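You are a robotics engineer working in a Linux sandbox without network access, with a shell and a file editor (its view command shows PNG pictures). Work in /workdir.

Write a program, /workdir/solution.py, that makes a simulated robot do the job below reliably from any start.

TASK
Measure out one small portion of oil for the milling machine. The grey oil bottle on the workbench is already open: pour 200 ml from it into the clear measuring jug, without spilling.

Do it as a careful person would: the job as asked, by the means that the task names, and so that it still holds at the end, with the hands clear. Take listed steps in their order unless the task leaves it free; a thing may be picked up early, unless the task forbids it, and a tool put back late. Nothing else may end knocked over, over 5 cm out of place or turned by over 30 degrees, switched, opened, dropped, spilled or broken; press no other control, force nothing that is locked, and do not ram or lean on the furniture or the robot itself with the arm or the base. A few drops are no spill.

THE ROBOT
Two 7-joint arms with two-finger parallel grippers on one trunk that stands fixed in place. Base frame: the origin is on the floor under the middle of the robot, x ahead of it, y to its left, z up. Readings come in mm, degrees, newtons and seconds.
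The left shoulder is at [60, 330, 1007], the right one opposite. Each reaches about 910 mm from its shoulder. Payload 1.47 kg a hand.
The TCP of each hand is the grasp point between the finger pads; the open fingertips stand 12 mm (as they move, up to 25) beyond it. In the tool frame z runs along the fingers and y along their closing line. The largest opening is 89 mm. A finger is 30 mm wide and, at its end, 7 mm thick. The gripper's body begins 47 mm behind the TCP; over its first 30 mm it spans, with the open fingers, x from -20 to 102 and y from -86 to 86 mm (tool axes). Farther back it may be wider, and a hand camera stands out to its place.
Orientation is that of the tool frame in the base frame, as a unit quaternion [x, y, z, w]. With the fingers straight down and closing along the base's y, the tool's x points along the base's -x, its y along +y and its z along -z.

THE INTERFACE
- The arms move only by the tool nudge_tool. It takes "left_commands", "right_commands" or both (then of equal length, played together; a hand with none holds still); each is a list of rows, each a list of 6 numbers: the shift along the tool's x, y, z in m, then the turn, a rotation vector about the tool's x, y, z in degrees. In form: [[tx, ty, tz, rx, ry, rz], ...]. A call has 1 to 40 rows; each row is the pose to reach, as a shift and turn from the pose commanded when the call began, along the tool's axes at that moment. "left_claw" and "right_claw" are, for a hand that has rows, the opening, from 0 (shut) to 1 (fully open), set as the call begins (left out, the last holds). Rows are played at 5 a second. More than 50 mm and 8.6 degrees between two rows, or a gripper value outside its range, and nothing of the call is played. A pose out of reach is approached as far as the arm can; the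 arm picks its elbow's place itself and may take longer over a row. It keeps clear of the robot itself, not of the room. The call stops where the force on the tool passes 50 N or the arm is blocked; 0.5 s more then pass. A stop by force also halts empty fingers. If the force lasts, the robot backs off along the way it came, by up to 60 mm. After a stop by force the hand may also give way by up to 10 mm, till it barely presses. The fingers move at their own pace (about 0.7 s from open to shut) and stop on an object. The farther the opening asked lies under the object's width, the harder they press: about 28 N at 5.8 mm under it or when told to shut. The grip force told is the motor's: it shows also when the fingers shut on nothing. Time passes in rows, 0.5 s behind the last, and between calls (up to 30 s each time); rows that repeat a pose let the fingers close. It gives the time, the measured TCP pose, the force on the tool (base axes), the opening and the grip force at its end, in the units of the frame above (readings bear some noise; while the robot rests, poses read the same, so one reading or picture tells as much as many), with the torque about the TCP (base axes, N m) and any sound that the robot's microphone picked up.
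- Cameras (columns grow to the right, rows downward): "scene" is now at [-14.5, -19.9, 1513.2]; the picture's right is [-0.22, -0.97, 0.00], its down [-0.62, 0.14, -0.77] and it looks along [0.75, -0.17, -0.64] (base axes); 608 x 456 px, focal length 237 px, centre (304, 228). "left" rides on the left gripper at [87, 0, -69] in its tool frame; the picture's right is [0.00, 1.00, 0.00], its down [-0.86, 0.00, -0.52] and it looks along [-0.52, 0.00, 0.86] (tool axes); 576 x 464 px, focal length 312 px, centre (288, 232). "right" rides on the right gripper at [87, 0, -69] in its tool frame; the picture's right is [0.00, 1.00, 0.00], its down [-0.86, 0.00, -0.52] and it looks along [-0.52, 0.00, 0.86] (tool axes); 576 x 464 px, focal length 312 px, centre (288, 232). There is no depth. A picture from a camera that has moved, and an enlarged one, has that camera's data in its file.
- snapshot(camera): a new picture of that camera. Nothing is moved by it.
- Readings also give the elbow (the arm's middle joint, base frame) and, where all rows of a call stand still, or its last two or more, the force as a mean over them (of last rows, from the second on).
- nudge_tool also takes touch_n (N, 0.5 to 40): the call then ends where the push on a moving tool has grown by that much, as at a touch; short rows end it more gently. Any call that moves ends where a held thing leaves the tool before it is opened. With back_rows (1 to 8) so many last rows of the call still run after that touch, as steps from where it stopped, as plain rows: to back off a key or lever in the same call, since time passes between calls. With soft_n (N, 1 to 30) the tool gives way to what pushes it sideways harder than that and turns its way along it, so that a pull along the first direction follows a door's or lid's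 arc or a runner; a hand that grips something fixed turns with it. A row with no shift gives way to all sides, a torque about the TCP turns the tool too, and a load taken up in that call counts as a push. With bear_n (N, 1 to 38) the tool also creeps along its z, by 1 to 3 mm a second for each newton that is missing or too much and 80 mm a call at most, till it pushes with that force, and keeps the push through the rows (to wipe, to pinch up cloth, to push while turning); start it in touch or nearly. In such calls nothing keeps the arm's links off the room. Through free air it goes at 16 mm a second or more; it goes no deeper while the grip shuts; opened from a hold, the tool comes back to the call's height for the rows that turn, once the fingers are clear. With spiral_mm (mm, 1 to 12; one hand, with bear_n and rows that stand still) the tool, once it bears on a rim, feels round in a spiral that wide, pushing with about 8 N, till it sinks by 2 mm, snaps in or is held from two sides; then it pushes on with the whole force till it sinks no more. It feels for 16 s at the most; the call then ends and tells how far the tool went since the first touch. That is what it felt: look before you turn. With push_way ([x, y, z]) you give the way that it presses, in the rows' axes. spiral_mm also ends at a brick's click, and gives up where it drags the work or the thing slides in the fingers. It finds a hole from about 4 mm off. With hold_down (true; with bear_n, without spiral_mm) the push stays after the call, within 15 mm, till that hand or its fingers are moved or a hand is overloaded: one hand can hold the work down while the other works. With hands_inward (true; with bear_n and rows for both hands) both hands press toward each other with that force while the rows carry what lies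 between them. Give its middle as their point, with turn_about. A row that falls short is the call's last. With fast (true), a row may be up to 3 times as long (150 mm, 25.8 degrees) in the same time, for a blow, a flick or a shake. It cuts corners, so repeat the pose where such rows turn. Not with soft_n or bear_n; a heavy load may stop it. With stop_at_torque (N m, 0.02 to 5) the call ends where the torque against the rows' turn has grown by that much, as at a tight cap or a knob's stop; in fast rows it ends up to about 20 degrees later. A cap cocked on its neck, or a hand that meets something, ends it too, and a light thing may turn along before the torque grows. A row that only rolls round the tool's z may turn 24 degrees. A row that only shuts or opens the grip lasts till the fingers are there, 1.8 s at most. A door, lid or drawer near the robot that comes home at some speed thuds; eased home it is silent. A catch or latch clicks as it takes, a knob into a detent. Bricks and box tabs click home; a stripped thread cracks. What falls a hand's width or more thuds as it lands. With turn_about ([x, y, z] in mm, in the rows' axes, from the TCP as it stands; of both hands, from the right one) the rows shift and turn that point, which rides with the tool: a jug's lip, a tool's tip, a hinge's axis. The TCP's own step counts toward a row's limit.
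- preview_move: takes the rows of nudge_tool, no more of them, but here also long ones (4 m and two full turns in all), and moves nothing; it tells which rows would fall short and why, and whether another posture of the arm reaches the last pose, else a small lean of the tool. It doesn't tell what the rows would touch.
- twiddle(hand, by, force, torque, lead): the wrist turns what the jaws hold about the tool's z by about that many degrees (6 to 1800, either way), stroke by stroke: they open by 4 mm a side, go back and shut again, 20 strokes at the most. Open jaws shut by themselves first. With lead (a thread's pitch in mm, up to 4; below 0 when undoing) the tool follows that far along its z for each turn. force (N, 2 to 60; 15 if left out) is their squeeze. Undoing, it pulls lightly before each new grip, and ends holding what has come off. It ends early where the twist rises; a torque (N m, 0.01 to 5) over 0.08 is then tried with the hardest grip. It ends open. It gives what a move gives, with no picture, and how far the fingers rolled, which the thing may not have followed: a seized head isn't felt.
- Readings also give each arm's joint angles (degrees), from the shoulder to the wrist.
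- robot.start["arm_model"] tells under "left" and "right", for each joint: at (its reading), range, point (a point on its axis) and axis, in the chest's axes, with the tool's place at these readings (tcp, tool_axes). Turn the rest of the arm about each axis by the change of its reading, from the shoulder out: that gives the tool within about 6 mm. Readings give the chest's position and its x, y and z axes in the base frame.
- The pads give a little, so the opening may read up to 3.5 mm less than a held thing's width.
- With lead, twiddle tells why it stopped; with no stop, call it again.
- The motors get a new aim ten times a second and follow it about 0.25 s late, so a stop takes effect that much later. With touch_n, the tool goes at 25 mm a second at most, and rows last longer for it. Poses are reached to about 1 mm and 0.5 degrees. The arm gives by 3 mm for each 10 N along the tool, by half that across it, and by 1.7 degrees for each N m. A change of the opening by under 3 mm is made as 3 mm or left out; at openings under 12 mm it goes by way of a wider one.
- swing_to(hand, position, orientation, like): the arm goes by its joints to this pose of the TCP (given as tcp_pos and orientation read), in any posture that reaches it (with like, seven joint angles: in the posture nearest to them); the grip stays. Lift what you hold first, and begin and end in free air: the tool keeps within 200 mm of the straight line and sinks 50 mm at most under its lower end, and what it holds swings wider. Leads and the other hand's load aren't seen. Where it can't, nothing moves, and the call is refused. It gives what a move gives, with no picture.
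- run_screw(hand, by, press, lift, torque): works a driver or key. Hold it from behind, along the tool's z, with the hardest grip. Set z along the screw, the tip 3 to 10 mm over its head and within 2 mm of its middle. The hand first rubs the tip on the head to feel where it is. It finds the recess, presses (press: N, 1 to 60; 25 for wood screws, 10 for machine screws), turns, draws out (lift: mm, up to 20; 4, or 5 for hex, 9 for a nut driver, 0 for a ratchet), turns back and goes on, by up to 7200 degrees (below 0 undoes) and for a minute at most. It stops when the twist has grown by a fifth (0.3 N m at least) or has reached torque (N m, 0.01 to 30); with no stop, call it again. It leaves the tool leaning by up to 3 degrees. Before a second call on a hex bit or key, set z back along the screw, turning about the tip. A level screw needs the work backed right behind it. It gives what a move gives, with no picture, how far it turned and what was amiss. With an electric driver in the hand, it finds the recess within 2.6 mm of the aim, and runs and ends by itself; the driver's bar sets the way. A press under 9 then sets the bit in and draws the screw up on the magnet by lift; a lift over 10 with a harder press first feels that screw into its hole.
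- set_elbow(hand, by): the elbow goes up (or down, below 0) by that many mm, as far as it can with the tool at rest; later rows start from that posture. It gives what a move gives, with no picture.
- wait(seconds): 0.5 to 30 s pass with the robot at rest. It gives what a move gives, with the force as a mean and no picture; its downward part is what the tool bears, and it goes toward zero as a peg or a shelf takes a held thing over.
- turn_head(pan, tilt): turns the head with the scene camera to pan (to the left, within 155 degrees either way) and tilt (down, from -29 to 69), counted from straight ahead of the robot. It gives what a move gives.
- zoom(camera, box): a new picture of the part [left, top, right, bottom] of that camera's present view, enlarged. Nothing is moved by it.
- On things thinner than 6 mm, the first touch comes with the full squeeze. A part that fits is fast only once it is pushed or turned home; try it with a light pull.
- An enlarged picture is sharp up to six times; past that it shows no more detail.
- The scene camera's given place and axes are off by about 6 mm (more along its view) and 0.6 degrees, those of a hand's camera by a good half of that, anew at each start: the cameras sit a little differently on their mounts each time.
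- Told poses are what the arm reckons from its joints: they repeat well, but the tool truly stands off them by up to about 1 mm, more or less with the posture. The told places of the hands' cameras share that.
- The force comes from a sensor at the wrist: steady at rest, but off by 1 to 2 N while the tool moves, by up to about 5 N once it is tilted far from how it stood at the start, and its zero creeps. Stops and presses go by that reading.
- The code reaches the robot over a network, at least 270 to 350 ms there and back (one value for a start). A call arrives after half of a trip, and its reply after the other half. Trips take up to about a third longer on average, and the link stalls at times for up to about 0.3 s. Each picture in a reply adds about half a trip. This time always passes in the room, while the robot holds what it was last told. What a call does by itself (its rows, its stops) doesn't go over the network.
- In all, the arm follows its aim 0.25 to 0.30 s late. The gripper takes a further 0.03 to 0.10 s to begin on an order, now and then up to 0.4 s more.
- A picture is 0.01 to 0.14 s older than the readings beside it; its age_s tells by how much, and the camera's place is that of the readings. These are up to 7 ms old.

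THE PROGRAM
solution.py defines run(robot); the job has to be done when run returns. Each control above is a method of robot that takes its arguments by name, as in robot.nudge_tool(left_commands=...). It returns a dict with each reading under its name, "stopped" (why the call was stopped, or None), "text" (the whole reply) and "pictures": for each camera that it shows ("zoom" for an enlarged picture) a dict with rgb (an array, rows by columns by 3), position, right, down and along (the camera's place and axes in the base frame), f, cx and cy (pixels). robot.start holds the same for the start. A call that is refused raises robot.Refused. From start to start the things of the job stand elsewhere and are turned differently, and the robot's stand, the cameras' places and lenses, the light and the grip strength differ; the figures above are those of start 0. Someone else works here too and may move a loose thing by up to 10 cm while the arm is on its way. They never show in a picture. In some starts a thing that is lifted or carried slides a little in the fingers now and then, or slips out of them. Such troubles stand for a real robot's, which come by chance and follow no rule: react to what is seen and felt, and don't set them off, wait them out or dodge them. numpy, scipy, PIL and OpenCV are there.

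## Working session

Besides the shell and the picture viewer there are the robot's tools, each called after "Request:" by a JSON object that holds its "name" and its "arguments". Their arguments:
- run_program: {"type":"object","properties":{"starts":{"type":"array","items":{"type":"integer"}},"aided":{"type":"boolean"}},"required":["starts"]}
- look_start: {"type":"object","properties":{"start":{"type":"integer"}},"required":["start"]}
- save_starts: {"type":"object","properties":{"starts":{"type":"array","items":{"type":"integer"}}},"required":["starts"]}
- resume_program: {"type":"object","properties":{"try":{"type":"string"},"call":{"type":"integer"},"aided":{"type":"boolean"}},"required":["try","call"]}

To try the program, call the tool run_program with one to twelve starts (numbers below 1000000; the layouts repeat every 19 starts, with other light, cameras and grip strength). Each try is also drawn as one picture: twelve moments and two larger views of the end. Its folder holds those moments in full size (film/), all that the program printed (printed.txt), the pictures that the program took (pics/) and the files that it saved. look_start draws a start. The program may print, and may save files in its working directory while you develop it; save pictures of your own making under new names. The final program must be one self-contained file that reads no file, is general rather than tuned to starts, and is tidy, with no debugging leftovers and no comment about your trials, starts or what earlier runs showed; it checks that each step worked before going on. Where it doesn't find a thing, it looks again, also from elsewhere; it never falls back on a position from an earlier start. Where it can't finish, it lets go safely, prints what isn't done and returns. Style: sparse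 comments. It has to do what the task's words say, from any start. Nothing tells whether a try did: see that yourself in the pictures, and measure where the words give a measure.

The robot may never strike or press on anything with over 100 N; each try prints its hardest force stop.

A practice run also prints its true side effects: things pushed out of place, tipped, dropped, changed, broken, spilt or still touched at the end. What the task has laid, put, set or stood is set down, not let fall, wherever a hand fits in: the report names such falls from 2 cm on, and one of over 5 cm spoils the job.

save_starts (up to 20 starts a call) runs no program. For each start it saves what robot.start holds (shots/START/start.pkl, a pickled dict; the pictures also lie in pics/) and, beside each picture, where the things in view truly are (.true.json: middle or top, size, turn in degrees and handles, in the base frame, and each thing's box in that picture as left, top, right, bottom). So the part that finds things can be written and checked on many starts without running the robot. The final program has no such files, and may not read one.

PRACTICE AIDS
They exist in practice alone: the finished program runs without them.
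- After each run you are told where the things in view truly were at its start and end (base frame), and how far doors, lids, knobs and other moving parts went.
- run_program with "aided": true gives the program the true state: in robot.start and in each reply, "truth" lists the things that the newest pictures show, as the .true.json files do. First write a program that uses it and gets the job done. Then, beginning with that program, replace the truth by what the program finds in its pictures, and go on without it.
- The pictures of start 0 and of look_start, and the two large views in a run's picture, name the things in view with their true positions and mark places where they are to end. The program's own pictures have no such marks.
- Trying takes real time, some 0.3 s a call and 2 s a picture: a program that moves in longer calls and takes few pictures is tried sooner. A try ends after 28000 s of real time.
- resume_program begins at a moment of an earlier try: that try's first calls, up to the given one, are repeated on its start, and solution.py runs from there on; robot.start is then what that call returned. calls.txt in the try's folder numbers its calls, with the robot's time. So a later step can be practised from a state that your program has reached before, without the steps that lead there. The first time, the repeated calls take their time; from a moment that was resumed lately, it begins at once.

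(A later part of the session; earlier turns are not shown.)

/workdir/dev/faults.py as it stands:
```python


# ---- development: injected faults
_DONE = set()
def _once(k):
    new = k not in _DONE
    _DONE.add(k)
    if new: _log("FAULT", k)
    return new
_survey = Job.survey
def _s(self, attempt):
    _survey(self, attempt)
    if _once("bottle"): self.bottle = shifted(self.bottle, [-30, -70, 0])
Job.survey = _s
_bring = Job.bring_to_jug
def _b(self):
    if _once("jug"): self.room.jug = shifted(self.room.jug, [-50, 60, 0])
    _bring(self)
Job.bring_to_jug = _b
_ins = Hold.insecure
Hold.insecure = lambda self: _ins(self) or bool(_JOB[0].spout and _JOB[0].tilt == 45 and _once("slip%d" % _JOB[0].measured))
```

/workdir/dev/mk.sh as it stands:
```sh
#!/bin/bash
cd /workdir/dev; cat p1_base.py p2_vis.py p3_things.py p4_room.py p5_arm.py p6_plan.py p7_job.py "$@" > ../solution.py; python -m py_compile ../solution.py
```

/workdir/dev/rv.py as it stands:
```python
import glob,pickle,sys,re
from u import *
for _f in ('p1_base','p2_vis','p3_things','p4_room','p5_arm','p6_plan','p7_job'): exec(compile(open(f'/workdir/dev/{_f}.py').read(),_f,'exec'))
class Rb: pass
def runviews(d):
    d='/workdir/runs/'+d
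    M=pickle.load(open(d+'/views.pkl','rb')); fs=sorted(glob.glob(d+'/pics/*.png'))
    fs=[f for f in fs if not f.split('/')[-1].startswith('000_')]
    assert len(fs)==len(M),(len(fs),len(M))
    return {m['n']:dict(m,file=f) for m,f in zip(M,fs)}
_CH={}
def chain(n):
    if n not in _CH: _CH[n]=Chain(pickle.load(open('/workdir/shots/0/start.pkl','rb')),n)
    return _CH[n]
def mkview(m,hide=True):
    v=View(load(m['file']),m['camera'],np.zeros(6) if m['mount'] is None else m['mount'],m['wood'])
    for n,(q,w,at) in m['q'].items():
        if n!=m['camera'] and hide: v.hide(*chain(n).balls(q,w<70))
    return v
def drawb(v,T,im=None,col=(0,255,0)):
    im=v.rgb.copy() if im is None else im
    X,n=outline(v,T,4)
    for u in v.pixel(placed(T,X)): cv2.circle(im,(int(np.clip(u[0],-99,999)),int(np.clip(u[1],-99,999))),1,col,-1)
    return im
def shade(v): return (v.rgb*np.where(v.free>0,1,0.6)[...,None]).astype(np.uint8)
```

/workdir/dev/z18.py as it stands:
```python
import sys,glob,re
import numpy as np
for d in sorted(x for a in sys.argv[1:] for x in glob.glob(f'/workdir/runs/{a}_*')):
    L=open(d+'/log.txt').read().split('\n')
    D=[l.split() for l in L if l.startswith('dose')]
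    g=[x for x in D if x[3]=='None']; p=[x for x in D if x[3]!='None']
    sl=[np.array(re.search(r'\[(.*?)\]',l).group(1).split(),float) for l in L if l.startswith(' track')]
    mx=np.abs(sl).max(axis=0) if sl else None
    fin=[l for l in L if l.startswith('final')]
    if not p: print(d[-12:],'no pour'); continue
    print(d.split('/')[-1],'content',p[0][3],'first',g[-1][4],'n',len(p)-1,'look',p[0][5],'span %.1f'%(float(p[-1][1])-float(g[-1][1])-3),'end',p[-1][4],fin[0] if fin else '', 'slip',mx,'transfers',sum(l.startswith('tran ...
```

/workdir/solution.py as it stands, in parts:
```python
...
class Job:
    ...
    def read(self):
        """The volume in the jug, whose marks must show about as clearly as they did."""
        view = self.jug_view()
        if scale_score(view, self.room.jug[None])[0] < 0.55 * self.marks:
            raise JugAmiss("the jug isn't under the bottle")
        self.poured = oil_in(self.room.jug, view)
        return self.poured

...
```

View /tmp/z15.png

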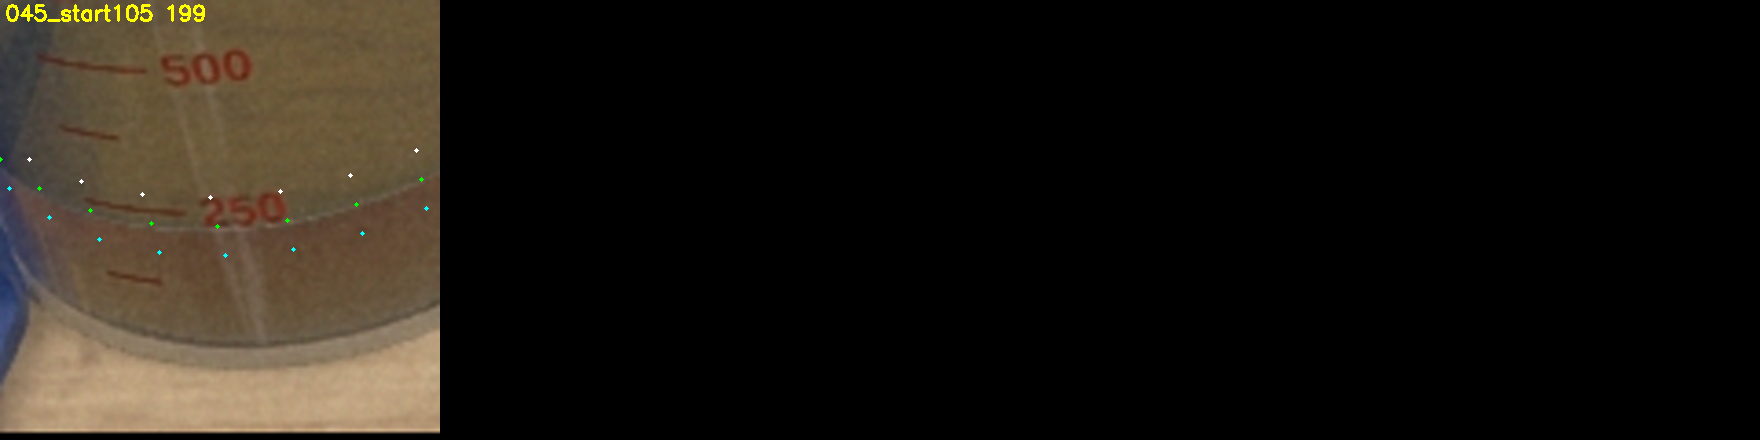

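Request:
{"name": "run_program", "arguments": {"starts": [113,114,115,116,117,118,119,120,121,122,124,143]}}

```text
start 113: the program ran to its end; ended at 150 s after 108 calls; force stops 0; side effects: none; picture: runs/046_start113/film.png
truly, at the start (base frame, mm): way oil bottle middle [641.0, 25.0, 991.0], turned -82.0 degrees; measuring jug middle [798.0, 104.0, 954.0], turned -91.0 degrees
truly, at the end (base frame, mm): way oil bottle middle [645.0, 28.0, 991.0], turned -78.0 degrees; measuring jug middle [798.0, 105.0, 953.0], turned -90.0 degrees; deburring stone middle [710.0, -490.0, 892.0], turned 0.0 degrees; job card middle [700.0, -300.0, 881.0], turned -90.0 degrees
truly, parts that move: spray button slides from 0 (shut) to 4 (open) mm: -0 at the start, -0 to -0 on the way, -0 at the end; left workbench drawer slides from 0 (shut) to 465 (open) mm: 0 at the start, 0 to 0 on the way, 0 at the end
Done: about 199 ml of oil are in the jug.

start 114: the program ran to its end; ended at 171 s after 126 calls; force stops 0; side effects: none; picture: runs/046_start114/film.png
truly, at the start (base frame, mm): way oil bottle middle [645.0, -163.0, 991.0], turned -64.0 degrees; measuring jug middle [798.0, 54.0, 954.0], turned -91.0 degrees
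truly, at the end (base frame, mm): way oil bottle middle [645.0, -163.0, 991.0], turned -64.0 degrees; measuring jug middle [798.0, 55.0, 953.0], turned -90.0 degrees; job card middle [700.0, -350.0, 881.0], turned -90.0 degrees; deburring stone middle [710.0, -540.0, 892.0], turned 0.0 degrees
truly, parts that move: spray button slides from 0 (shut) to 4 (open) mm: -0 at the start, -0 to -0 on the way, -0 at the end; left workbench drawer slides from 0 (shut) to 465 (open) mm: 0 at the start, 0 to 0 on the way, 0 at the end
Done: about 197 ml of oil are in the jug.

start 115: the program ran to its end; ended at 149 s after 122 calls; force stops 0; side effects: none; picture: runs/046_start115/film.png
truly, at the start (base frame, mm): way oil bottle middle [561.0, -144.0, 991.0], turned -43.0 degrees; measuring jug middle [698.0, 104.0, 954.0], turned -91.0 degrees
truly, at the end (base frame, mm): way oil bottle middle [562.0, -144.0, 991.0], turned -42.0 degrees; measuring jug middle [698.0, 105.0, 953.0], turned -90.0 degrees; deburring stone middle [610.0, -490.0, 892.0], turned 0.0 degrees; job card middle [600.0, -300.0, 881.0], turned -90.0 degrees; microfibre cloth middle [700.0, 319.0, 883.0], its own corners [[536.0, 488.0, 884.0], [534.0, 165.0, 883.0], [854.0, 155.0, 883.0], [859.0, 479.0, 883.0]], 100% lying open
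truly, parts that move: spray button slides from 0 (shut) to 4 (open) mm: -0 at the start, -0 to -0 on the way, -0 at the end; left workbench drawer slides from 0 (shut) to 465 (open) mm: 0 at the start, 0 to 0 on the way, 0 at the end
Done: about 198 ml of oil are in the jug.

start 116: the program ran to its end; ended at 253 s after 191 calls; force stops 0; side effects: none; picture: runs/046_start116/film.png
truly, at the start (base frame, mm): way oil bottle middle [838.0, -241.0, 991.0], turned -5.0 degrees; measuring jug middle [698.0, 104.0, 954.0], turned -91.0 degrees
truly, at the end (base frame, mm): way oil bottle middle [841.0, -238.0, 991.0], turned -8.0 degrees; measuring jug middle [698.0, 105.0, 953.0], turned -90.0 degrees; deburring stone middle [610.0, -490.0, 892.0], turned 0.0 degrees; job card middle [600.0, -300.0, 881.0], turned -90.0 degrees; microfibre cloth middle [700.0, 319.0, 883.0], its own corners [[536.0, 488.0, 884.0], [534.0, 165.0, 883.0], [854.0, 155.0, 883.0], [859.0, 479.0, 883.0]], 100% lying open
truly, parts that move: spray button slides from 0 (shut) to 4 (open) mm: -0 at the start, -0 to -0 on the way, -0 at the end; spray bottle trigger turns from 0 (shut) to 20 (open) degrees: -0 at the start, -0 to -0 on the way, -0 at the end; left workbench drawer slides from 0 (shut) to 465 (open) mm: 0 at the start, 0 to 0 on the way, 0 at the end
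Done: about 198 ml of oil are in the jug.

start 117: the program ran to its end; ended at 156 s after 109 calls; force stops 0; side effects: none; picture: runs/046_start117/film.png
truly, at the start (base frame, mm): way oil bottle middle [727.0, 46.0, 991.0], turned 121.0 degrees; measuring jug middle [798.0, 254.0, 954.0], turned -91.0 degrees
truly, at the end (base frame, mm): way oil bottle middle [729.0, 45.0, 991.0], turned 121.0 degrees; measuring jug middle [798.0, 255.0, 953.0], turned -90.0 degrees; deburring stone middle [710.0, -340.0, 892.0], turned 0.0 degrees
truly, parts that move: parts scale tare button slides from 0 (shut) to 2 (open) mm: -0 at the start, -0 to -0 on the way, -0 at the end; spray button slides from 0 (shut) to 4 (open) mm: -0 at the start, -0 to -0 on the way, -0 at the end; left workbench drawer slides from 0 (shut) to 465 (open) mm: 0 at the start, 0 to 0 on the way, 0 at the end
Done: about 202 ml of oil are in the jug.

start 118: the program ran to its end; ended at 264 s after 189 calls; force stops 0; side effects: none; picture: runs/046_start118/film.png
truly, at the start (base frame, mm): way oil bottle middle [745.0, -146.0, 991.0], turned -120.0 degrees; measuring jug middle [748.0, 104.0, 954.0], turned -91.0 degrees
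truly, at the end (base frame, mm): way oil bottle middle [747.0, -150.0, 991.0], turned -124.0 degrees; measuring jug middle [748.0, 105.0, 953.0], turned -90.0 degrees; deburring stone middle [660.0, -490.0, 892.0], turned 0.0 degrees; job card middle [650.0, -300.0, 881.0], turned -90.0 degrees
truly, parts that move: spray button slides from 0 (shut) to 4 (open) mm: -0 at the start, -0 to -0 on the way, -0 at the end; left workbench drawer slides from 0 (shut) to 465 (open) mm: 0 at the start, 0 to 0 on the way, 0 at the end; spray bottle trigger turns from 0 (shut) to 20 (open) degrees: -0 at the start, -0 to -0 on the way, -0 at the end
Done: about 201 ml of oil are in the jug.

start 119: the program ran to its end; ended at 275 s after 201 calls; force stops 0; side effects: none; picture: runs/046_start119/film.png
truly, at the start (base frame, mm): way oil bottle middle [654.0, 63.0, 991.0], turned -107.0 degrees; measuring jug middle [748.0, 254.0, 954.0], turned -91.0 degrees; parts scale tare button middle [634.0, -605.0, 899.0], slid to -0.0 (shut 0.0, open 2.0)
truly, at the end (base frame, mm): way oil bottle middle [653.0, 61.0, 991.0], turned -108.0 degrees; measuring jug middle [748.0, 255.0, 953.0], turned -90.0 degrees; deburring stone middle [660.0, -340.0, 892.0], turned 0.0 degrees; parts scale tare button middle [634.0, -605.0, 899.0], slid to -0.0 (shut 0.0, open 2.0)
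truly, parts that move: parts scale tare button slides from 0 (shut) to 2 (open) mm: -0 at the start, -0 to -0 on the way, -0 at the end; spray button slides from 0 (shut) to 4 (open) mm: -0 at the start, -0 to -0 on the way, -0 at the end; left workbench drawer slides from 0 (shut) to 465 (open) mm: 0 at the start, 0 to 0 on the way, 0 at the end
Setback: the bottle has slipped in the fingers.
Done: about 196 ml of oil are in the jug.

start 120: the program ran to its end; ended at 268 s after 192 calls; force stops 0; side effects: none; picture: runs/046_start120/film.png
truly, at the start (base frame, mm): way oil bottle middle [676.0, -21.0, 991.0], turned -99.0 degrees; measuring jug middle [798.0, 204.0, 954.0], turned -91.0 degrees
truly, at the end (base frame, mm): way oil bottle middle [676.0, -19.0, 991.0], turned -99.0 degrees; measuring jug middle [798.0, 205.0, 953.0], turned -90.0 degrees; deburring stone middle [710.0, -390.0, 892.0], turned 0.0 degrees
truly, parts that move: spray button slides from 0 (shut) to 4 (open) mm: -0 at the start, -0 to -0 on the way, -0 at the end; left workbench drawer slides from 0 (shut) to 465 (open) mm: 0 at the start, 0 to 0 on the way, 0 at the end
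Done: about 198 ml of oil are in the jug.

start 121: the program ran to its end; ended at 161 s after 118 calls; force stops 0; side effects: none; picture: runs/046_start121/film.png
truly, at the start (base frame, mm): way oil bottle middle [613.0, -6.0, 991.0], turned -4.0 degrees; measuring jug middle [648.0, 204.0, 954.0], turned -91.0 degrees; parts scale tare button middle [534.0, -655.0, 899.0], slid to -0.0 (shut 0.0, open 2.0); deburring stone middle [560.0, -390.0, 892.0], turned 0.0 degrees; parts scale middle [620.0, -600.0, 889.0], turned -90.0 degrees
truly, at the end (base frame, mm): way oil bottle middle [599.0, -1.0, 991.0], turned -5.0 degrees; measuring jug middle [648.0, 205.0, 953.0], turned -90.0 degrees; deburring stone middle [560.0, -390.0, 892.0], turned 0.0 degrees; microfibre cloth middle [650.0, 419.0, 883.0], its own corners [[486.0, 588.0, 884.0], [484.0, 265.0, 883.0], [804.0, 255.0, 883.0], [809.0, 579.0, 883.0]], 100% lying open; job card middle [550.0, -200.0, 881.0], turned -90.0 degrees; parts scale middle [620.0, -600.0, 889.0], turned -90.0 degrees; parts scale tare button middle [534.0, -655.0, 899.0], slid to -0.0 (shut 0.0, open 2.0)
truly, parts that move: parts scale tare button slides from 0 (shut) to 2 (open) mm: -0 at the start, -0 to -0 on the way, -0 at the end; spray button slides from 0 (shut) to 4 (open) mm: -0 at the start, -0 to -0 on the way, -0 at the end; left workbench drawer slides from 0 (shut) to 465 (open) mm: 0 at the start, 0 to 0 on the way, 0 at the end; spray bottle trigger turns from 0 (shut) to 20 (open) degrees: -0 at the start, -0 to -0 on the way, -0 at the end
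Done: about 199 ml of oil are in the jug.

start 122: the program ran to its end; ended at 250 s after 185 calls; force stops 0; side effects: none; picture: runs/046_start122/film.png
truly, at the start (base frame, mm): way oil bottle middle [625.0, -143.0, 991.0], turned -151.0 degrees; measuring jug middle [748.0, 104.0, 954.0], turned -91.0 degrees
truly, at the end (base frame, mm): way oil bottle middle [624.0, -144.0, 991.0], turned -152.0 degrees; measuring jug middle [748.0, 105.0, 953.0], turned -90.0 degrees; deburring stone middle [660.0, -490.0, 892.0], turned 0.0 degrees; job card middle [650.0, -300.0, 881.0], turned -90.0 degrees
truly, parts that move: spray button slides from 0 (shut) to 4 (open) mm: -0 at the start, -0 to -0 on the way, -0 at the end; left workbench drawer slides from 0 (shut) to 465 (open) mm: 0 at the start, 0 to 0 on the way, 0 at the end
Done: about 197 ml of oil are in the jug.

start 124: the program ran to its end; ended at 167 s after 127 calls; force stops 0; side effects: none; picture: runs/046_start124/film.png
truly, at the start (base frame, mm): way oil bottle middle [559.0, 133.0, 991.0], turned 117.0 degrees; measuring jug middle [698.0, 204.0, 954.0], turned -91.0 degrees
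truly, at the end (base frame, mm): way oil bottle middle [560.0, 132.0, 991.0], turned 116.0 degrees; measuring jug middle [698.0, 205.0, 953.0], turned -90.0 degrees; deburring stone middle [610.0, -390.0, 892.0], turned 0.0 degrees; job card middle [600.0, -200.0, 881.0], turned -90.0 degrees; microfibre cloth middle [700.0, 419.0, 883.0], its own corners [[536.0, 588.0, 884.0], [534.0, 265.0, 883.0], [854.0, 255.0, 883.0], [859.0, 579.0, 883.0]], 100% lying open; parts scale tare button middle [584.0, -655.0, 899.0], slid to -0.0 (shut 0.0, open 2.0)
truly, parts that move: parts scale tare button slides from 0 (shut) to 2 (open) mm: -0 at the start, -0 to -0 on the way, -0 at the end; spray button slides from 0 (shut) to 4 (open) mm: -0 at the start, -0 to -0 on the way, -0 at the end; left workbench drawer slides from 0 (shut) to 465 (open) mm: 0 at the start, 0 to 0 on the way, 0 at the end
Done: about 200 ml of oil are in the jug.

start 143: the program ran to its end; ended at 155 s after 122 calls; force stops 0; side effects: none; picture: runs/046_start143/film.png
truly, at the start (base frame, mm): way oil bottle middle [559.0, 133.0, 991.0], turned 117.0 degrees; measuring jug middle [698.0, 204.0, 954.0], turned -91.0 degrees
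truly, at the end (base frame, mm): way oil bottle middle [558.0, 137.0, 991.0], turned 119.0 degrees; measuring jug middle [698.0, 205.0, 953.0], turned -90.0 degrees; deburring stone middle [610.0, -390.0, 892.0], turned 0.0 degrees; job card middle [600.0, -200.0, 881.0], turned -90.0 degrees; microfibre cloth middle [700.0, 419.0, 883.0], its own corners [[536.0, 588.0, 884.0], [534.0, 265.0, 883.0], [854.0, 255.0, 883.0], [859.0, 579.0, 883.0]], 100% lying open; parts scale tare button middle [584.0, -655.0, 899.0], slid to -0.0 (shut 0.0, open 2.0)
truly, parts that move: parts scale tare button slides from 0 (shut) to 2 (open) mm: -0 at the start, -0 to -0 on the way, -0 at the end; spray button slides from 0 (shut) to 4 (open) mm: -0 at the start, -0 to -0 on the way, -0 at the end; left workbench drawer slides from 0 (shut) to 465 (open) mm: 0 at the start, 0 to 0 on the way, 0 at the end
Done: about 199 ml of oil are in the jug.
```

```bash
cd /workdir/dev; python z15.py 046; python z18.py 046 | tail -20 | cut -c1-200
```

```text
046_start113 content 685.41 first 7.6 n 6 look 0.49 span 8.1 end 199.18 final 199.18 slip [14.  3.  4.] transfers 0 setbacks 0
046_start114 content 518.14 first 9.06 n 8 look 0.55 span 10.2 end 196.86 final 196.71 slip [2. 1. 2.] transfers 0 setbacks 0
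046_start115 content 549.11 first 3.96 n 6 look 0.44 span 7.8 end 198.0 final 199.2 slip [7. 4. 2.] transfers 0 setbacks 0
046_start116 content 610.96 first 5.42 n 7 look 0.5 span 7.8 end 197.91 final 201.03 slip [3. 4. 1.] transfers 2 setbacks 0
046_start117 content 696.61 first 3.85 n 4 look 0.55 span 7.7 end 201.88 final 205.92 slip [2. 2. 1.] transfers 0 setbacks 0
046_start118 content 697.37 first 11.77 n 9 look 0.5 span 9.7 end 200.63 final 205.76 slip [4. 3. 1.] transfers 2 setbacks 0
046_start119 content 594.14 first 6.15 n 6 look 0.49 span 8.2 end 196.45 final 197.33 slip [9. 2. 1.] transfers 2 setbacks 1
046_start120 content 501.2 first 5.21 n 7 look 0.55 span 9.3 end 198.5 final 203.51 slip [16.  6.  8.] transfers 2 setbacks 0
046_start121 content 676.85 first 14.38 n 7 look 0.55 span 9.5 end 199.05 final 199.61 slip [ 9. 12. 10.] transfers 0 setbacks 0
046_start122 content 513.38 first 8.65 n 7 look 0.5 span 8.5 end 196.73 final 201.34 slip [11.  6.  4.] transfers 2 setbacks 0
046_start124 content 515.54 first 13.33 n 6 look 0.49 span 8.3 end 200.18 final 194.41 slip [5. 4. 1.] transfers 0 setbacks 0
046_start143 content 504.26 first 3.96 n 6 look 0.49 span 8.3 end 199.16 final 196.46 slip [2. 3. 1.] transfers 0 setbacks 0
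```

View /tmp/z15.png

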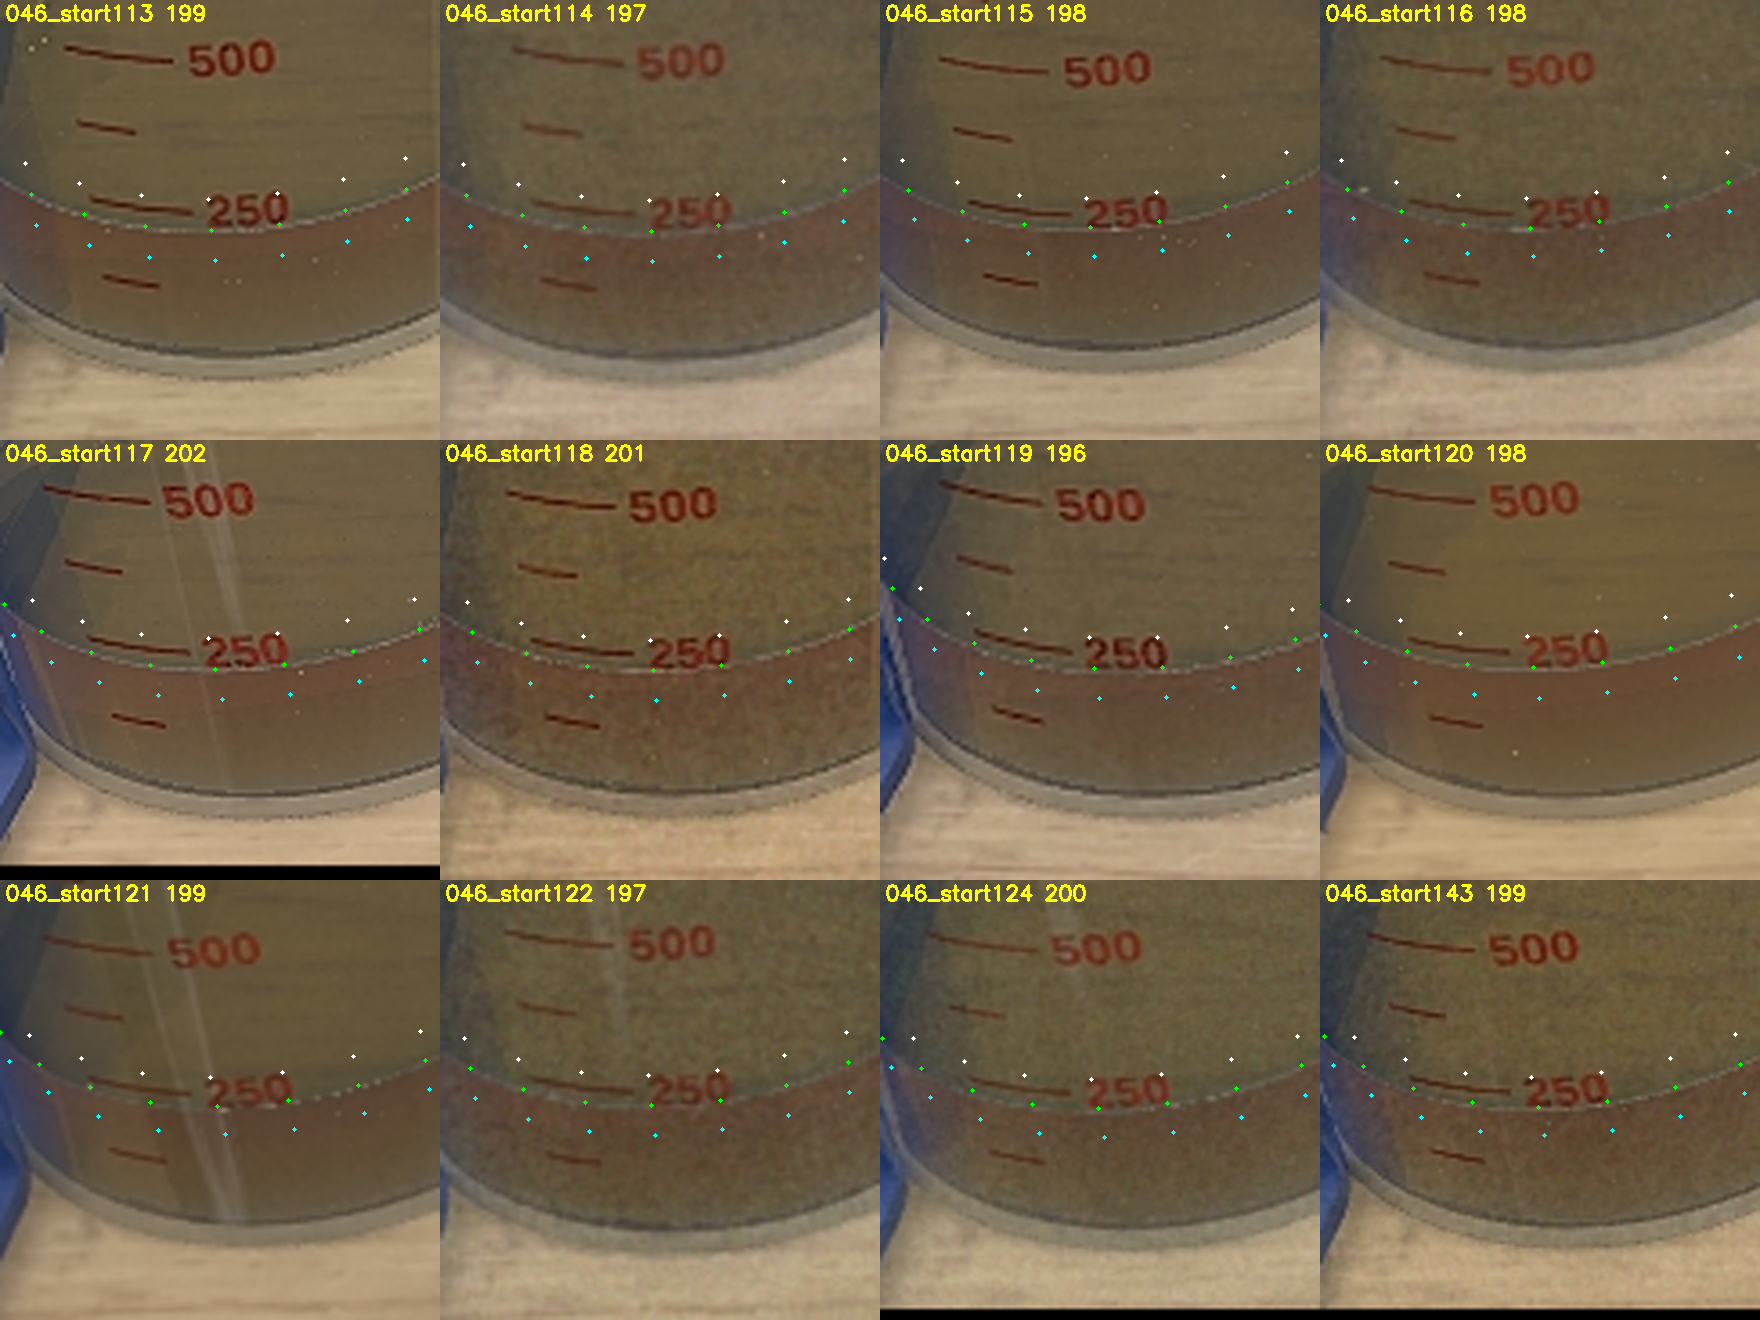

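```bash
cd /workdir/dev; mkdir -p old/v046; cp p?_*.py old/v046/; ./mk.sh; cd ..; python - <<'E'
import ast,re,collections
s=open('solution.py').read()
t=ast.parse(s)
names=collections.Counter(re.findall(r'[A-Za-z_]\w*',s))
defs=set()
for n in ast.walk(t):
    if isinstance(n,(ast.FunctionDef,ast.ClassDef)): defs.add(n.name)
    if isinstance(n,ast.Name) and isinstance(n.ctx,ast.Store): defs.add(n.id)
    if isinstance(n,ast.Attribute) and isinstance(n.ctx,ast.Store): defs.add(n.attr)
    if isinstance(n,ast.arg): defs.add(n.arg)
print('once:',[d for d in defs if names[d]<2])
print('long:',[i+1 for i,l in enumerate(s.split('\n')) if len(l)>120], len(s.split('\n')))
print([l.strip() for l in s.split('\n') if re.search(r'open\(|pickle|truth|start \d|trial|debug',l)])
E
cd dev; cat p5_arm.py p6_plan.py; ./mk.sh hooks.py faults.py
```

```text
once: []
long: [] 1425
[]


# ---------------------------------------------------------------- the arms

# Spheres (x, y, z, radius) around the hand in its tool frame, and around the bottle.
HAND_BALLS = np.array([[0, 0, -250, 48], [0, 0, -200, 44], [0, 0, -150, 50], [0, 20, -100, 42], [0, -20, -100, 42],
                       [45, 0, -100, 22], [87, 0, -69, 25], [0, 62, -55, 26], [0, -62, -55, 26],
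                       [0, 52, -22, 18], [0, -52, -22, 18], [0, 44, 2, 15], [0, -44, 2, 15]], float)
BOTTLE_BALLS = np.array([[x, 0, z, 31] for x in (-30, 0, 30) for z in (27, 65, 100, 135)]
                        + [[0, 0, 170, 28], [0, 0, 205, 18]], float)


class Chain:
    """Kinematics of one arm, for many postures at once."""

    def __init__(self, start, hand):
        model = start["arm_model"][hand]
        chest = pose(np.array(start["chest axes"], float).T, start["chest position"])
        self.at = np.array(model["at"], float)
        self.low, self.high = np.array(model["range"], float).T
        self.point = placed(chest, np.array(model["point"], float))
        self.axis = unit(np.array(model["axis"], float) @ chest[:3, :3].T)
        self.tool = chest @ pose(Rot.from_matrix(np.array(model["tool_axes"], float).T).as_matrix(), model["tcp"])
        self.cross = np.array([np.cross(np.eye(3), a) for a in self.axis])

    def forward(self, q):
        """Tool poses, and a point and the axis of each joint."""
        turn = np.radians(q - self.at)[..., None, None]
        steps = np.eye(3) + np.sin(turn) * self.cross + (1 - np.cos(turn)) * (self.cross @ self.cross)
        R, t = np.tile(np.eye(3), (len(q), 1, 1)), np.zeros((len(q), 3))
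        P, A = np.zeros((2, len(q), 7, 3))
        for i in range(7):
            P[:, i], A[:, i] = R @ self.point[i] + t, R @ self.axis[i]
            R = R @ steps[:, i]
            t = P[:, i] - R @ self.point[i]
        return pose(R, t) @ self.tool, P, A

    def solve(self, goal, q, steps, moving=np.ones(7)):
        """Damped inverse kinematics from the postures q; gives postures and their misses in mm."""
        for left in range(steps, -1, -1):
            T, P, A = self.forward(q)
            turn = Rot.from_matrix(goal[..., :3, :3] @ T[:, :3, :3].swapaxes(1, 2)).as_rotvec()
            e = np.c_[goal[..., :3, 3] - T[:, :3, 3], 200 * turn]
            if not left:
                return q, np.linalg.norm(e, axis=1)
            J = np.concatenate([np.cross(A, T[:, None, :3, 3] - P), 200 * A], axis=2) * moving[:, None]
            dq = np.degrees(J @ np.linalg.solve(J.swapaxes(1, 2) @ J + 150 * np.eye(6), e[..., None]))[..., 0]
            dq /= np.maximum(1, np.abs(dq).max(axis=1, keepdims=True) / 15)
            q = np.clip(q + dq, self.low + 4, self.high - 4)

    def elbow_up(self, goals, seeds):
        """A posture for each goal from each seed, with the third joint held."""
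        wrist = goals[:, :3, 3] - 250 * goals[:, :3, 2] - self.point[1]
        q = seeds + np.degrees(np.arctan2(wrist[:, 1], wrist[:, 0]))[:, None] * np.eye(7)[0]
        return self.solve(goals, q, 16, 1 - np.eye(7)[2])[0]

    def follow(self, paths, q):
        """The postures in which the arm tracks each path, and by how much it misses the poses."""
        track = [(np.broadcast_to(q, (len(paths), 7)), None)]
        for goal in paths.swapaxes(0, 1):
            track.append(self.solve(goal, track[-1][0], 3))
        return [np.stack(part, axis=1) for part in zip(*track[1:])]

    def balls(self, q, holding=False):
        """Centres and radii of spheres that cover the arm and hand."""
        T, P, A = self.forward(q.reshape(-1, 7))
        elbow, wrist, hinge, knuckle = P[:, 3], P[:, 5], A[:, 3], A[:, 5]
        fore = A[:, 4] * np.sign(np.sum(A[:, 4] * (wrist - elbow), axis=1))[:, None]
        arm = [(0.6 * P[:, 2] + 0.4 * P[:, 1] + 30 * A[:, 1], 70), (elbow - 10 * hinge, 55), (elbow + 68 * hinge, 55),
               (wrist - 260 * fore + 45 * hinge, 58), (wrist - 180 * fore, 50),
               (wrist - 95 * fore + 35 * knuckle, 50), (wrist + 55 * knuckle, 48), (wrist, 48)]
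        hand = HAND_BALLS[:, :3] * [1, 0.8 if holding else 1, 1]
        centres = np.concatenate([np.stack([c for c, _ in arm], axis=1), placed(T, hand)], axis=1)
        return centres.reshape(q.shape[:-1] + (-1, 3)), np.r_[[r for _, r in arm], HAND_BALLS[:, 3]]


def blend(A, B, s):
    """Poses at the shares s of the straight way from A to B; A and B may be stacks."""
    A, B = np.broadcast_arrays(A[..., None, :, :], B[..., None, :, :])
    turn = Rot.from_matrix((A[..., :3, :3].swapaxes(-1, -2) @ B[..., :3, :3]).reshape(-1, 3, 3)).as_rotvec()
    turn = turn.reshape(A.shape[:-2] + (3,)) * s[:, None]
    R = Rot.from_rotvec(turn.reshape(-1, 3)).as_matrix().reshape(turn.shape + (3,))
    return pose(A[..., :3, :3] @ R, A[..., :3, 3] + (B - A)[..., :3, 3] * s[:, None])


def shares(count):
    return np.arange(1, count + 1) / count


def eased(count):
    s = shares(count)
    return s - 0.8 * np.sin(2 * np.pi * s) / (2 * np.pi)


def line(A, B, mm, deg=6.0):
    far, turn = gap(A, B)
    return blend(A, B, shares(max(1, int(np.ceil(max(far / mm, turn / deg))))))


def curves(A, B, bends, s):
    """Ways from A to B, bent by offsets (x, y, z, heading) of two control points."""
    off = np.c_[3 * s * (1 - s) ** 2, 3 * s ** 2 * (1 - s)] @ bends
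    straight = blend(A, B, s)
    turn = rot(UP, off[..., 3].ravel()).reshape(off.shape[:-1] + (3, 3))
    return pose(turn @ straight[:, :3, :3], straight[:, :3, 3] + off[..., :3])


class Arm:
    def __init__(self, robot, name):
        self.robot, self.name = robot, name
        self.chain = Chain(robot.start, name)
        self.note(robot.start)
        self.T, self.failed = self.at, []

    def note(self, reply):
        def told(key):
            return reply[f"{self.name}_{key}"]

        self.at = pose(Rot.from_quat(told("orientation")).as_matrix(), told("tcp_pos"))
        self.q, self.width = np.array(told("joint angles"), float), told("grip_width")
        self.force = np.array(reply.get(f"{self.name}_mean force") or told("wrist_force"), float)
        self.time, self.stopped = reply["time"], reply.get("stopped")

    def rows(self, path):
        steps = np.linalg.inv(self.T) @ path
        return np.c_[steps[:, :3, 3] / 1000, np.degrees(Rot.from_matrix(steps[:, :3, :3]).as_rotvec())].tolist()

    def play(self, path, claw=None, **options):
        """Goes through the poses; False where it was stopped or fell short."""
        if claw is not None:
            options[f"{self.name}_claw"] = claw
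        for first in range(0, len(path), 40):
            part = np.asarray(path[first:first + 40])
            self.note(self.robot.nudge_tool(**{f"{self.name}_commands": self.rows(part)}, **options))
            far, turn = gap(part[-1], self.at)
            if self.stopped or far > 8 or turn > 3:
                self.T = self.at
                return False
            self.T = part[-1]
        return True

    def go(self, path):
        if not self.play(path):
            raise Setback(f"the {self.name} arm was held up ({self.stopped or 'out of reach'})")

    def swing(self, T, like):
        self.note(self.robot.swing_to(hand=self.name, position=T[:3, 3].tolist(), like=list(map(float, like)),
                                      orientation=Rot.from_matrix(T[:3, :3]).as_quat().tolist()))
        self.T = T if gap(T, self.at)[0] < 5 else self.at
        if self.stopped:
            raise Setback(f"the {self.name} arm was held up ({self.stopped})")

    def grip(self, claw):
        self.play([self.T] * 5, claw=claw)

    def rest(self, seconds):
        self.note(self.robot.wait(seconds=seconds))


# ---------------------------------------------------------------- planning

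LIFT = 22.0
# An arm that is nearly straight falls short of its aim.
ELBOW_BEND = np.array([0, 0, 0, 28, 0, 0, 0])
SEEDS = np.array([[-swivel, 15, swivel, 110, *wrist] for swivel in (0, -35, 35)
                  for wrist in ((0, 10, 0), (80, 60, -80), (-80, 60, 80), (80, -50, -80), (-80, -50, 80))], float)


class Grasp:
    """A way to hold the bottle: tool poses in the bottle's frame."""

    def __init__(self, heading, pitch, by_neck=False):
        R, p = aim(heading, pitch), np.radians(pitch)
        if by_neck:
            tcp = (198 + 15 * np.cos(p) + 23 * np.sin(p)) * UP - 10 * np.cos(p) * flat(heading)
        else:
            tcp = 90 * UP - (24 + 0.6 * max(pitch - 15, 0)) * flat(heading)
        self.tool, self.heading, self.by_neck = pose(R, tcp), heading, by_neck
        self.before = shifted(self.tool, -(80 if by_neck else 110) * R[:, 2])
        self.above = shifted(self.before, (40 if by_neck else 130) * UP)
        self.way_in = np.r_[[self.above], blend(self.above, self.before, shares(3)),
                            blend(self.before, self.tool, shares(4))]
        self.width = 35 if by_neck else 57
        self.facing = standing(np.zeros(3), heading)
        self.cost = 250 if by_neck else 2 * abs(pitch - 15)


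SIDE_GRASPS = [Grasp(heading, pitch) for heading in (0, 180) for pitch in (15, 5, 25)]
NECK_GRASPS = [Grasp(heading, pitch, True) for heading in range(0, 360, 30) for pitch in (30, 50)]


def pouring(jug, heading, tilt):
    """The bottle's pose at a tilt: from upright on the jug's left to its lip over the jug's middle."""
    way, rim = flat(heading - 90), jug[:3, 3] + JUG_HEIGHT * jug[:3, 2]
    R = rot(UP, heading) @ rot([1, 0, 0], tilt)
    if tilt >= 45:
        lip = rim - 20 * way + np.interp(tilt, [45, 55, 65, 75, 88], [157, 128, 96, 66, 38]) * UP
        return pose(R, lip - R @ LIP)
    over, s = pouring(jug, heading, 45) @ [0, 0, 110, 1], tilt / 45
    beside = jug[:3, 3] - 160 * way + (110 + LIFT + 2) * UP
    return pose(R, beside + (over[:3] - beside) * [s ** 1.7, s ** 1.7, s ** 0.8] - 110 * R[:, 2])


class Planner:
    def __init__(self, arms, room, eye):
        self.arms, self.room, self.eye = arms, room, eye
        self.random = np.random.default_rng(0)

    def clearance(self, arm, q, bottle=None, holding=False):
        """The least gap between the arm and anything else."""
        P, radii = arm.chain.balls(q, holding)
        other = self.arms["left" if arm.name == "right" else "right"]
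        gaps = [self.room.off_things(P), self.room.off_furniture(P)]
        gaps += [np.linalg.norm(P - c, axis=-1) - r - 15 for c, r in list(zip(*other.chain.balls(other.q)))[4::2]]
        if bottle is not None:
            gaps.append(off_bottle(bottle, P))
        gaps = np.min(gaps, axis=0) - radii
        trunk = np.hypot(P[..., 0], np.maximum(np.abs(P[..., 1]) - 330, 0)) - 130 - radii
        return np.minimum(gaps.min(axis=-1), trunk[..., 6:].min(axis=-1))

    def room_for(self, bottles):
        return (self.room.off_things(placed(bottles, BOTTLE_BALLS[:, :3])) - BOTTLE_BALLS[:, 3]).min(axis=-1)

    def gaps(self, arm, paths, postures, held):
        gaps = self.clearance(arm, postures, holding=held is not None)
        return gaps if held is None else np.minimum(gaps, self.room_for(paths @ held))

    def rate(self, arm, paths, q, held=None, least=8.0):
        """A cost for each path (infinite where it can't be taken) and the postures along it."""
        postures, miss = arm.chain.follow(paths, q)
        gaps = self.gaps(arm, paths, postures, held)
        slack = np.minimum(postures - arm.chain.low - ELBOW_BEND, arm.chain.high - postures).min(axis=(1, 2))
        tight = np.maximum(45 - gaps, 0) ** 2
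        cost = 0.3 * (tight.mean(axis=1) + tight.max(axis=1)) + np.maximum(25 - slack, 0) ** 2 + 60 * miss.max(axis=1)
        cost += 0.15 * np.abs(np.diff(postures, axis=1)).sum(axis=(1, 2))
        return np.where((gaps.min(axis=1) < least) | (miss.max(axis=1) > 4), np.inf, cost), postures

    def carried_to(self, arm, start, goals, q):
        return arm.chain.follow(blend(start, goals, shares(14)), q)[0][:, -1]

    def swing_way(self, arm, like, bottle):
        """Postures to swing through, the last being like; the first is left out where the way is free."""
        via = (arm.q + like) / 2 + self.random.normal(0, 22, (150, 7)) * (np.arange(150) > 0)[:, None]
        s = shares(12)[:, None]
        ways = np.concatenate([arm.q + s * (via - arm.q)[:, None], via[:, None] + s * (like - via)[:, None]], axis=1)
        gaps = self.clearance(arm, ways, bottle)
        enough = min(40, self.clearance(arm, np.array([arm.q, like]), bottle).min() - 8)
        cost = 10 * np.maximum(enough - gaps.min(axis=1), 0) + 0.3 * np.abs(via - via[0]).sum(axis=1)
        cost[np.any((via < arm.chain.low + 5) | (via > arm.chain.high - 5), axis=1) & (np.arange(150) > 0)] = np.inf
        k = cost.argmin()
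        if gaps[k].min() < min(enough, 15):
            raise Setback(f"the {arm.name} arm finds no free way")
        return [via[k], like] if k else [like]

    def route(self, arm, goal, held):
        """Legs of poses that take the bottle to the tool's goal, low and over bare bench."""
        ends = np.array([arm.T, goal])
        postures = np.r_[[arm.q], self.carried_to(arm, arm.T, ends[1:], arm.q)]
        least = min(0, self.gaps(arm, ends, postures, held).min() - 3)
        best, cost = np.zeros((2, 4)), np.inf
        for size in (1, 1, 0.5, 0.25):
            bends = best + self.random.normal(0, [130, 130, 70, 30], (130, 2, 4)) * (size if cost < np.inf else 1.3)
            bends[:3] = best, np.zeros((2, 4)), [[0, 0, 300, 0]] * 2
            bends[..., 2] = np.maximum(bends[..., 2], 0)
            paths = curves(arm.T, goal, bends, eased(22))
            foot = (paths @ held)[..., :3, 3]
            costs = self.rate(arm, paths, arm.q, held, least)[0] + 2.5 * foot[..., 2].max(axis=1)
            costs += 6 * np.maximum(self.room.front + 35 - foot[..., 0], 0).max(axis=1)
            costs += 4 * np.maximum(45 - self.room.off_edge(foot), 0).mean(axis=1)
            costs += 0.3 * np.linalg.norm(np.diff(foot, axis=1), axis=2).sum(axis=1)
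            best, cost = bends[costs.argmin()], costs.min()
        if cost == np.inf:
            raise Setback("there is no free way for the bottle")
        s = np.linspace(0, 1, 61)
        fine = curves(arm.T, goal, best[None], s)[0]
        rows = np.r_[0, np.cumsum([np.max(np.divide(gap(a, b), (18, 3.5))) + 1e-6 for a, b in zip(fine, fine[1:])])]
        count = int(rows[-1] / 11) + 1
        leg = eased(int(rows[-1] / count) + 2)
        return [curves(arm.T, goal, best[None], np.interp((k + leg) * rows[-1] / count, rows, s))[0] @ held
                for k in range(count)]

    def rate_grasps(self, arm, bottles, grasps, seeds):
        """Costs for taking hold of standing bottles, and the postures on the way in."""
        paths = bottles[..., None, :, :] @ np.array([g.way_in for g in grasps])
        cost, postures = self.rate(arm, paths, arm.chain.elbow_up(paths[:, 0], seeds))
        cost += sum(300 * (np.abs(postures[:, 0] - q).max(axis=1) < 12) for q in arm.failed)
        return cost + [g.cost for g in grasps] + 0.15 * np.abs(postures[:, 0] - arm.q).sum(axis=1), postures

    def holds(self, arm, bottle, grasps, count):
        """The best ways to take the bottle, as cost, grasp and postures."""
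        grasps = [g for g in grasps for _ in SEEDS]
        cost, postures = self.rate_grasps(arm, bottle, grasps, np.resize(SEEDS, (len(grasps), 7)))
        chosen = []
        for k in np.argsort(cost)[:np.isfinite(cost).sum()]:
            if len(chosen) < count and all(np.abs(postures[k, 0] - p[0]).max() > 12 for _, _, p in chosen):
                chosen.append((cost[k], grasps[k], postures[k]))
        return chosen

    def hiding(self, arm, postures):
        """How far the arm reaches into the head's view of the jug."""
        P, radii = arm.chain.balls(postures)
        sight = unit(self.room.jug[:3, 3] + 30 * UP - self.eye)
        return np.maximum(60 + radii - np.linalg.norm(np.cross(P - self.eye, sight), axis=-1), 0).max(axis=-1)

    def rate_pours(self, arm, tool, held, q):
        """The cost and heading of the best pour for a bottle that is held like this."""
        headings = np.arange(-60, 11, 10)
        jug = self.room.jug
        paths = np.array([[pouring(jug, h, tilt) for tilt in range(0, 106, 7)] for h in headings]) @ np.linalg.inv(held)
        cost, postures = self.rate(arm, paths, self.carried_to(arm, tool, paths[:, 0], q), held, least=0)
        cost += self.hiding(arm, postures[:, 8:]).max(axis=1) ** 2 + 2 * np.abs(headings + 25)
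        return cost.min(), headings[cost.argmin()]

    def pouring_hold(self, bottle):
        """The side grasp and posture with which the left hand can take the bottle and pour, or None."""
        arm, options = self.arms["left"], [(np.inf,)]
        for cost, grasp, postures in self.holds(arm, bottle, SIDE_GRASPS, 20):
            if cost < 600:
                held = np.linalg.inv(grasp.tool) @ grasp.facing
                cost += self.rate_pours(arm, bottle @ grasp.tool, held, postures[-1])[0]
                cost += 1.5 * self.hiding(arm, postures[-1])
                options += [(cost, grasp, postures[0])] * int(cost < 1500)
        return min(options, key=lambda option: option[0])[1:] or None

    def free_spots(self, near):
        """Poses on the bare bench where the left hand can take the bottle, with their costs."""
        room = self.room
        feet = grid(room.front + np.arange(75, 330, 30), np.arange(-400, 450, 30), room.level).reshape(-1, 3)
        spots = np.concatenate([standing(feet, yaw) for yaw in (-55, -35, -15, 5)])
        bare = room.off_edge(placed(spots, BOTTLE_BALLS[:9:4, :3])).min(axis=1)
        apart = self.room_for(spots)
        keep = (bare > 42) & (apart > 25)
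        if not keep.any():
            raise Setback("there is no free spot on the bench")
        spots = spots[keep]
        cost = self.rate_grasps(self.arms["left"], spots, SIDE_GRASPS[:1] * len(spots), SEEDS[0])[0]
        cost += 0.4 * np.linalg.norm(spots[:, :3, 3] - near[:3, 3], axis=1) + 4 * np.maximum(70 - apart[keep], 0)
        order = np.argsort(cost)[:40]
        return spots[order], cost[order]

    def landing(self, arm, grasp, spot):
        """The spot, or the nearest place to it where the held bottle can stand and the hand get away."""
        offsets = grid(np.arange(-140, 141, 20), np.arange(-140, 141, 20), 0).reshape(-1, 3)
        around = shifted(spot, offsets[np.argsort(np.linalg.norm(offsets, axis=1))])
        bare = self.room.off_edge(placed(around, BOTTLE_BALLS[:9:4, :3])).min(axis=1) > 35
        for spots in (spot[None], around[bare]):
            if len(spots):
                paths = spots[:, None] @ grasp.way_in[::-1]
                cost = self.rate(arm, paths, self.carried_to(arm, arm.T, paths[:, 0], arm.q), least=0)[0]
                free = np.isfinite(cost) & (self.room_for(spots) > 5)
                if free.any():
                    return spots[free.argmax()]
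        return spot

    def transfer(self, bottle, spots, costs):
        """The arm, grasp, posture and spot for standing the bottle elsewhere."""
        spots = np.concatenate([spots, spots @ standing(np.zeros(3), 180)])
        costs = np.tile(costs, 2) + np.abs(wrap(yaw_of(spots) - yaw_of(bottle)))
        options = [(np.inf,)]
        for arm in self.arms.values():
            holds = self.holds(arm, bottle, SIDE_GRASPS, 4) + self.holds(arm, bottle, NECK_GRASPS, 8)
            for cost, grasp, postures in holds:
                q = self.carried_to(arm, bottle @ grasp.tool, spots @ grasp.tool, postures[-1])
                total = cost + costs + self.rate(arm, spots[:, None] @ grasp.way_in[::-1], q)[0]
                options.append((total.min(), arm, grasp, postures[0], spots[total.argmin()]))
        best = min(options, key=lambda option: option[0])
        if best[0] == np.inf:
            raise Setback("neither hand can move the bottle")
        return best[1:]
```

Request:
{"name": "run_program", "arguments": {"starts": [105,113], "aided": true}}

```text
start 105: the program ran to its end; ended at 341 s after 244 calls; force stops 0; side effects: none; picture: runs/047_start105/film.png
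truly, at the start (base frame, mm): way oil bottle middle [559.0, 133.0, 991.0], turned 117.0 degrees; measuring jug middle [698.0, 204.0, 954.0], turned -91.0 degrees
truly, at the end (base frame, mm): way oil bottle middle [560.0, 132.0, 991.0], turned 118.0 degrees; measuring jug middle [698.0, 205.0, 953.0], turned -90.0 degrees; deburring stone middle [610.0, -390.0, 892.0], turned 0.0 degrees; job card middle [600.0, -200.0, 881.0], turned -90.0 degrees; microfibre cloth middle [700.0, 419.0, 883.0], its own corners [[536.0, 588.0, 884.0], [534.0, 265.0, 883.0], [854.0, 255.0, 883.0], [859.0, 579.0, 883.0]], 100% lying open; parts scale tare button middle [584.0, -655.0, 899.0], slid to -0.0 (shut 0.0, open 2.0)
truly, parts that move: parts scale tare button slides from 0 (shut) to 2 (open) mm: -0 at the start, -0 to -0 on the way, -0 at the end; spray button slides from 0 (shut) to 4 (open) mm: -0 at the start, -0 to -0 on the way, -0 at the end; left workbench drawer slides from 0 (shut) to 465 (open) mm: 0 at the start, 0 to 0 on the way, 0 at the end
Setback: the bottle isn't where it was.
Setback: the bottle has slipped in the fingers.
Setback: the bottle has slipped in the fingers.
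Done: about 199 ml of oil are in the jug.

start 113: the program ran to its end; ended at 423 s after 313 calls; force stops 0; side effects: none; picture: runs/047_start113/film.png
truly, at the start (base frame, mm): way oil bottle middle [641.0, 25.0, 991.0], turned -82.0 degrees; measuring jug middle [798.0, 104.0, 954.0], turned -91.0 degrees
truly, at the end (base frame, mm): way oil bottle middle [643.0, 25.0, 991.0], turned -77.0 degrees; measuring jug middle [798.0, 105.0, 953.0], turned -90.0 degrees; deburring stone middle [710.0, -490.0, 892.0], turned 0.0 degrees; job card middle [700.0, -300.0, 881.0], turned -90.0 degrees
truly, parts that move: spray button slides from 0 (shut) to 4 (open) mm: -0 at the start, -0 to -0 on the way, -0 at the end; left workbench drawer slides from 0 (shut) to 465 (open) mm: 0 at the start, 0 to 0 on the way, 0 at the end
Setback: the bottle isn't where it was.
Setback: the bottle has slipped in the fingers.
Setback: the bottle has slipped in the fingers.
Setback: the bottle has slipped in the fingers.
Setback: the bottle has slipped in the fingers.
Done: about 200 ml of oil are in the jug.
```

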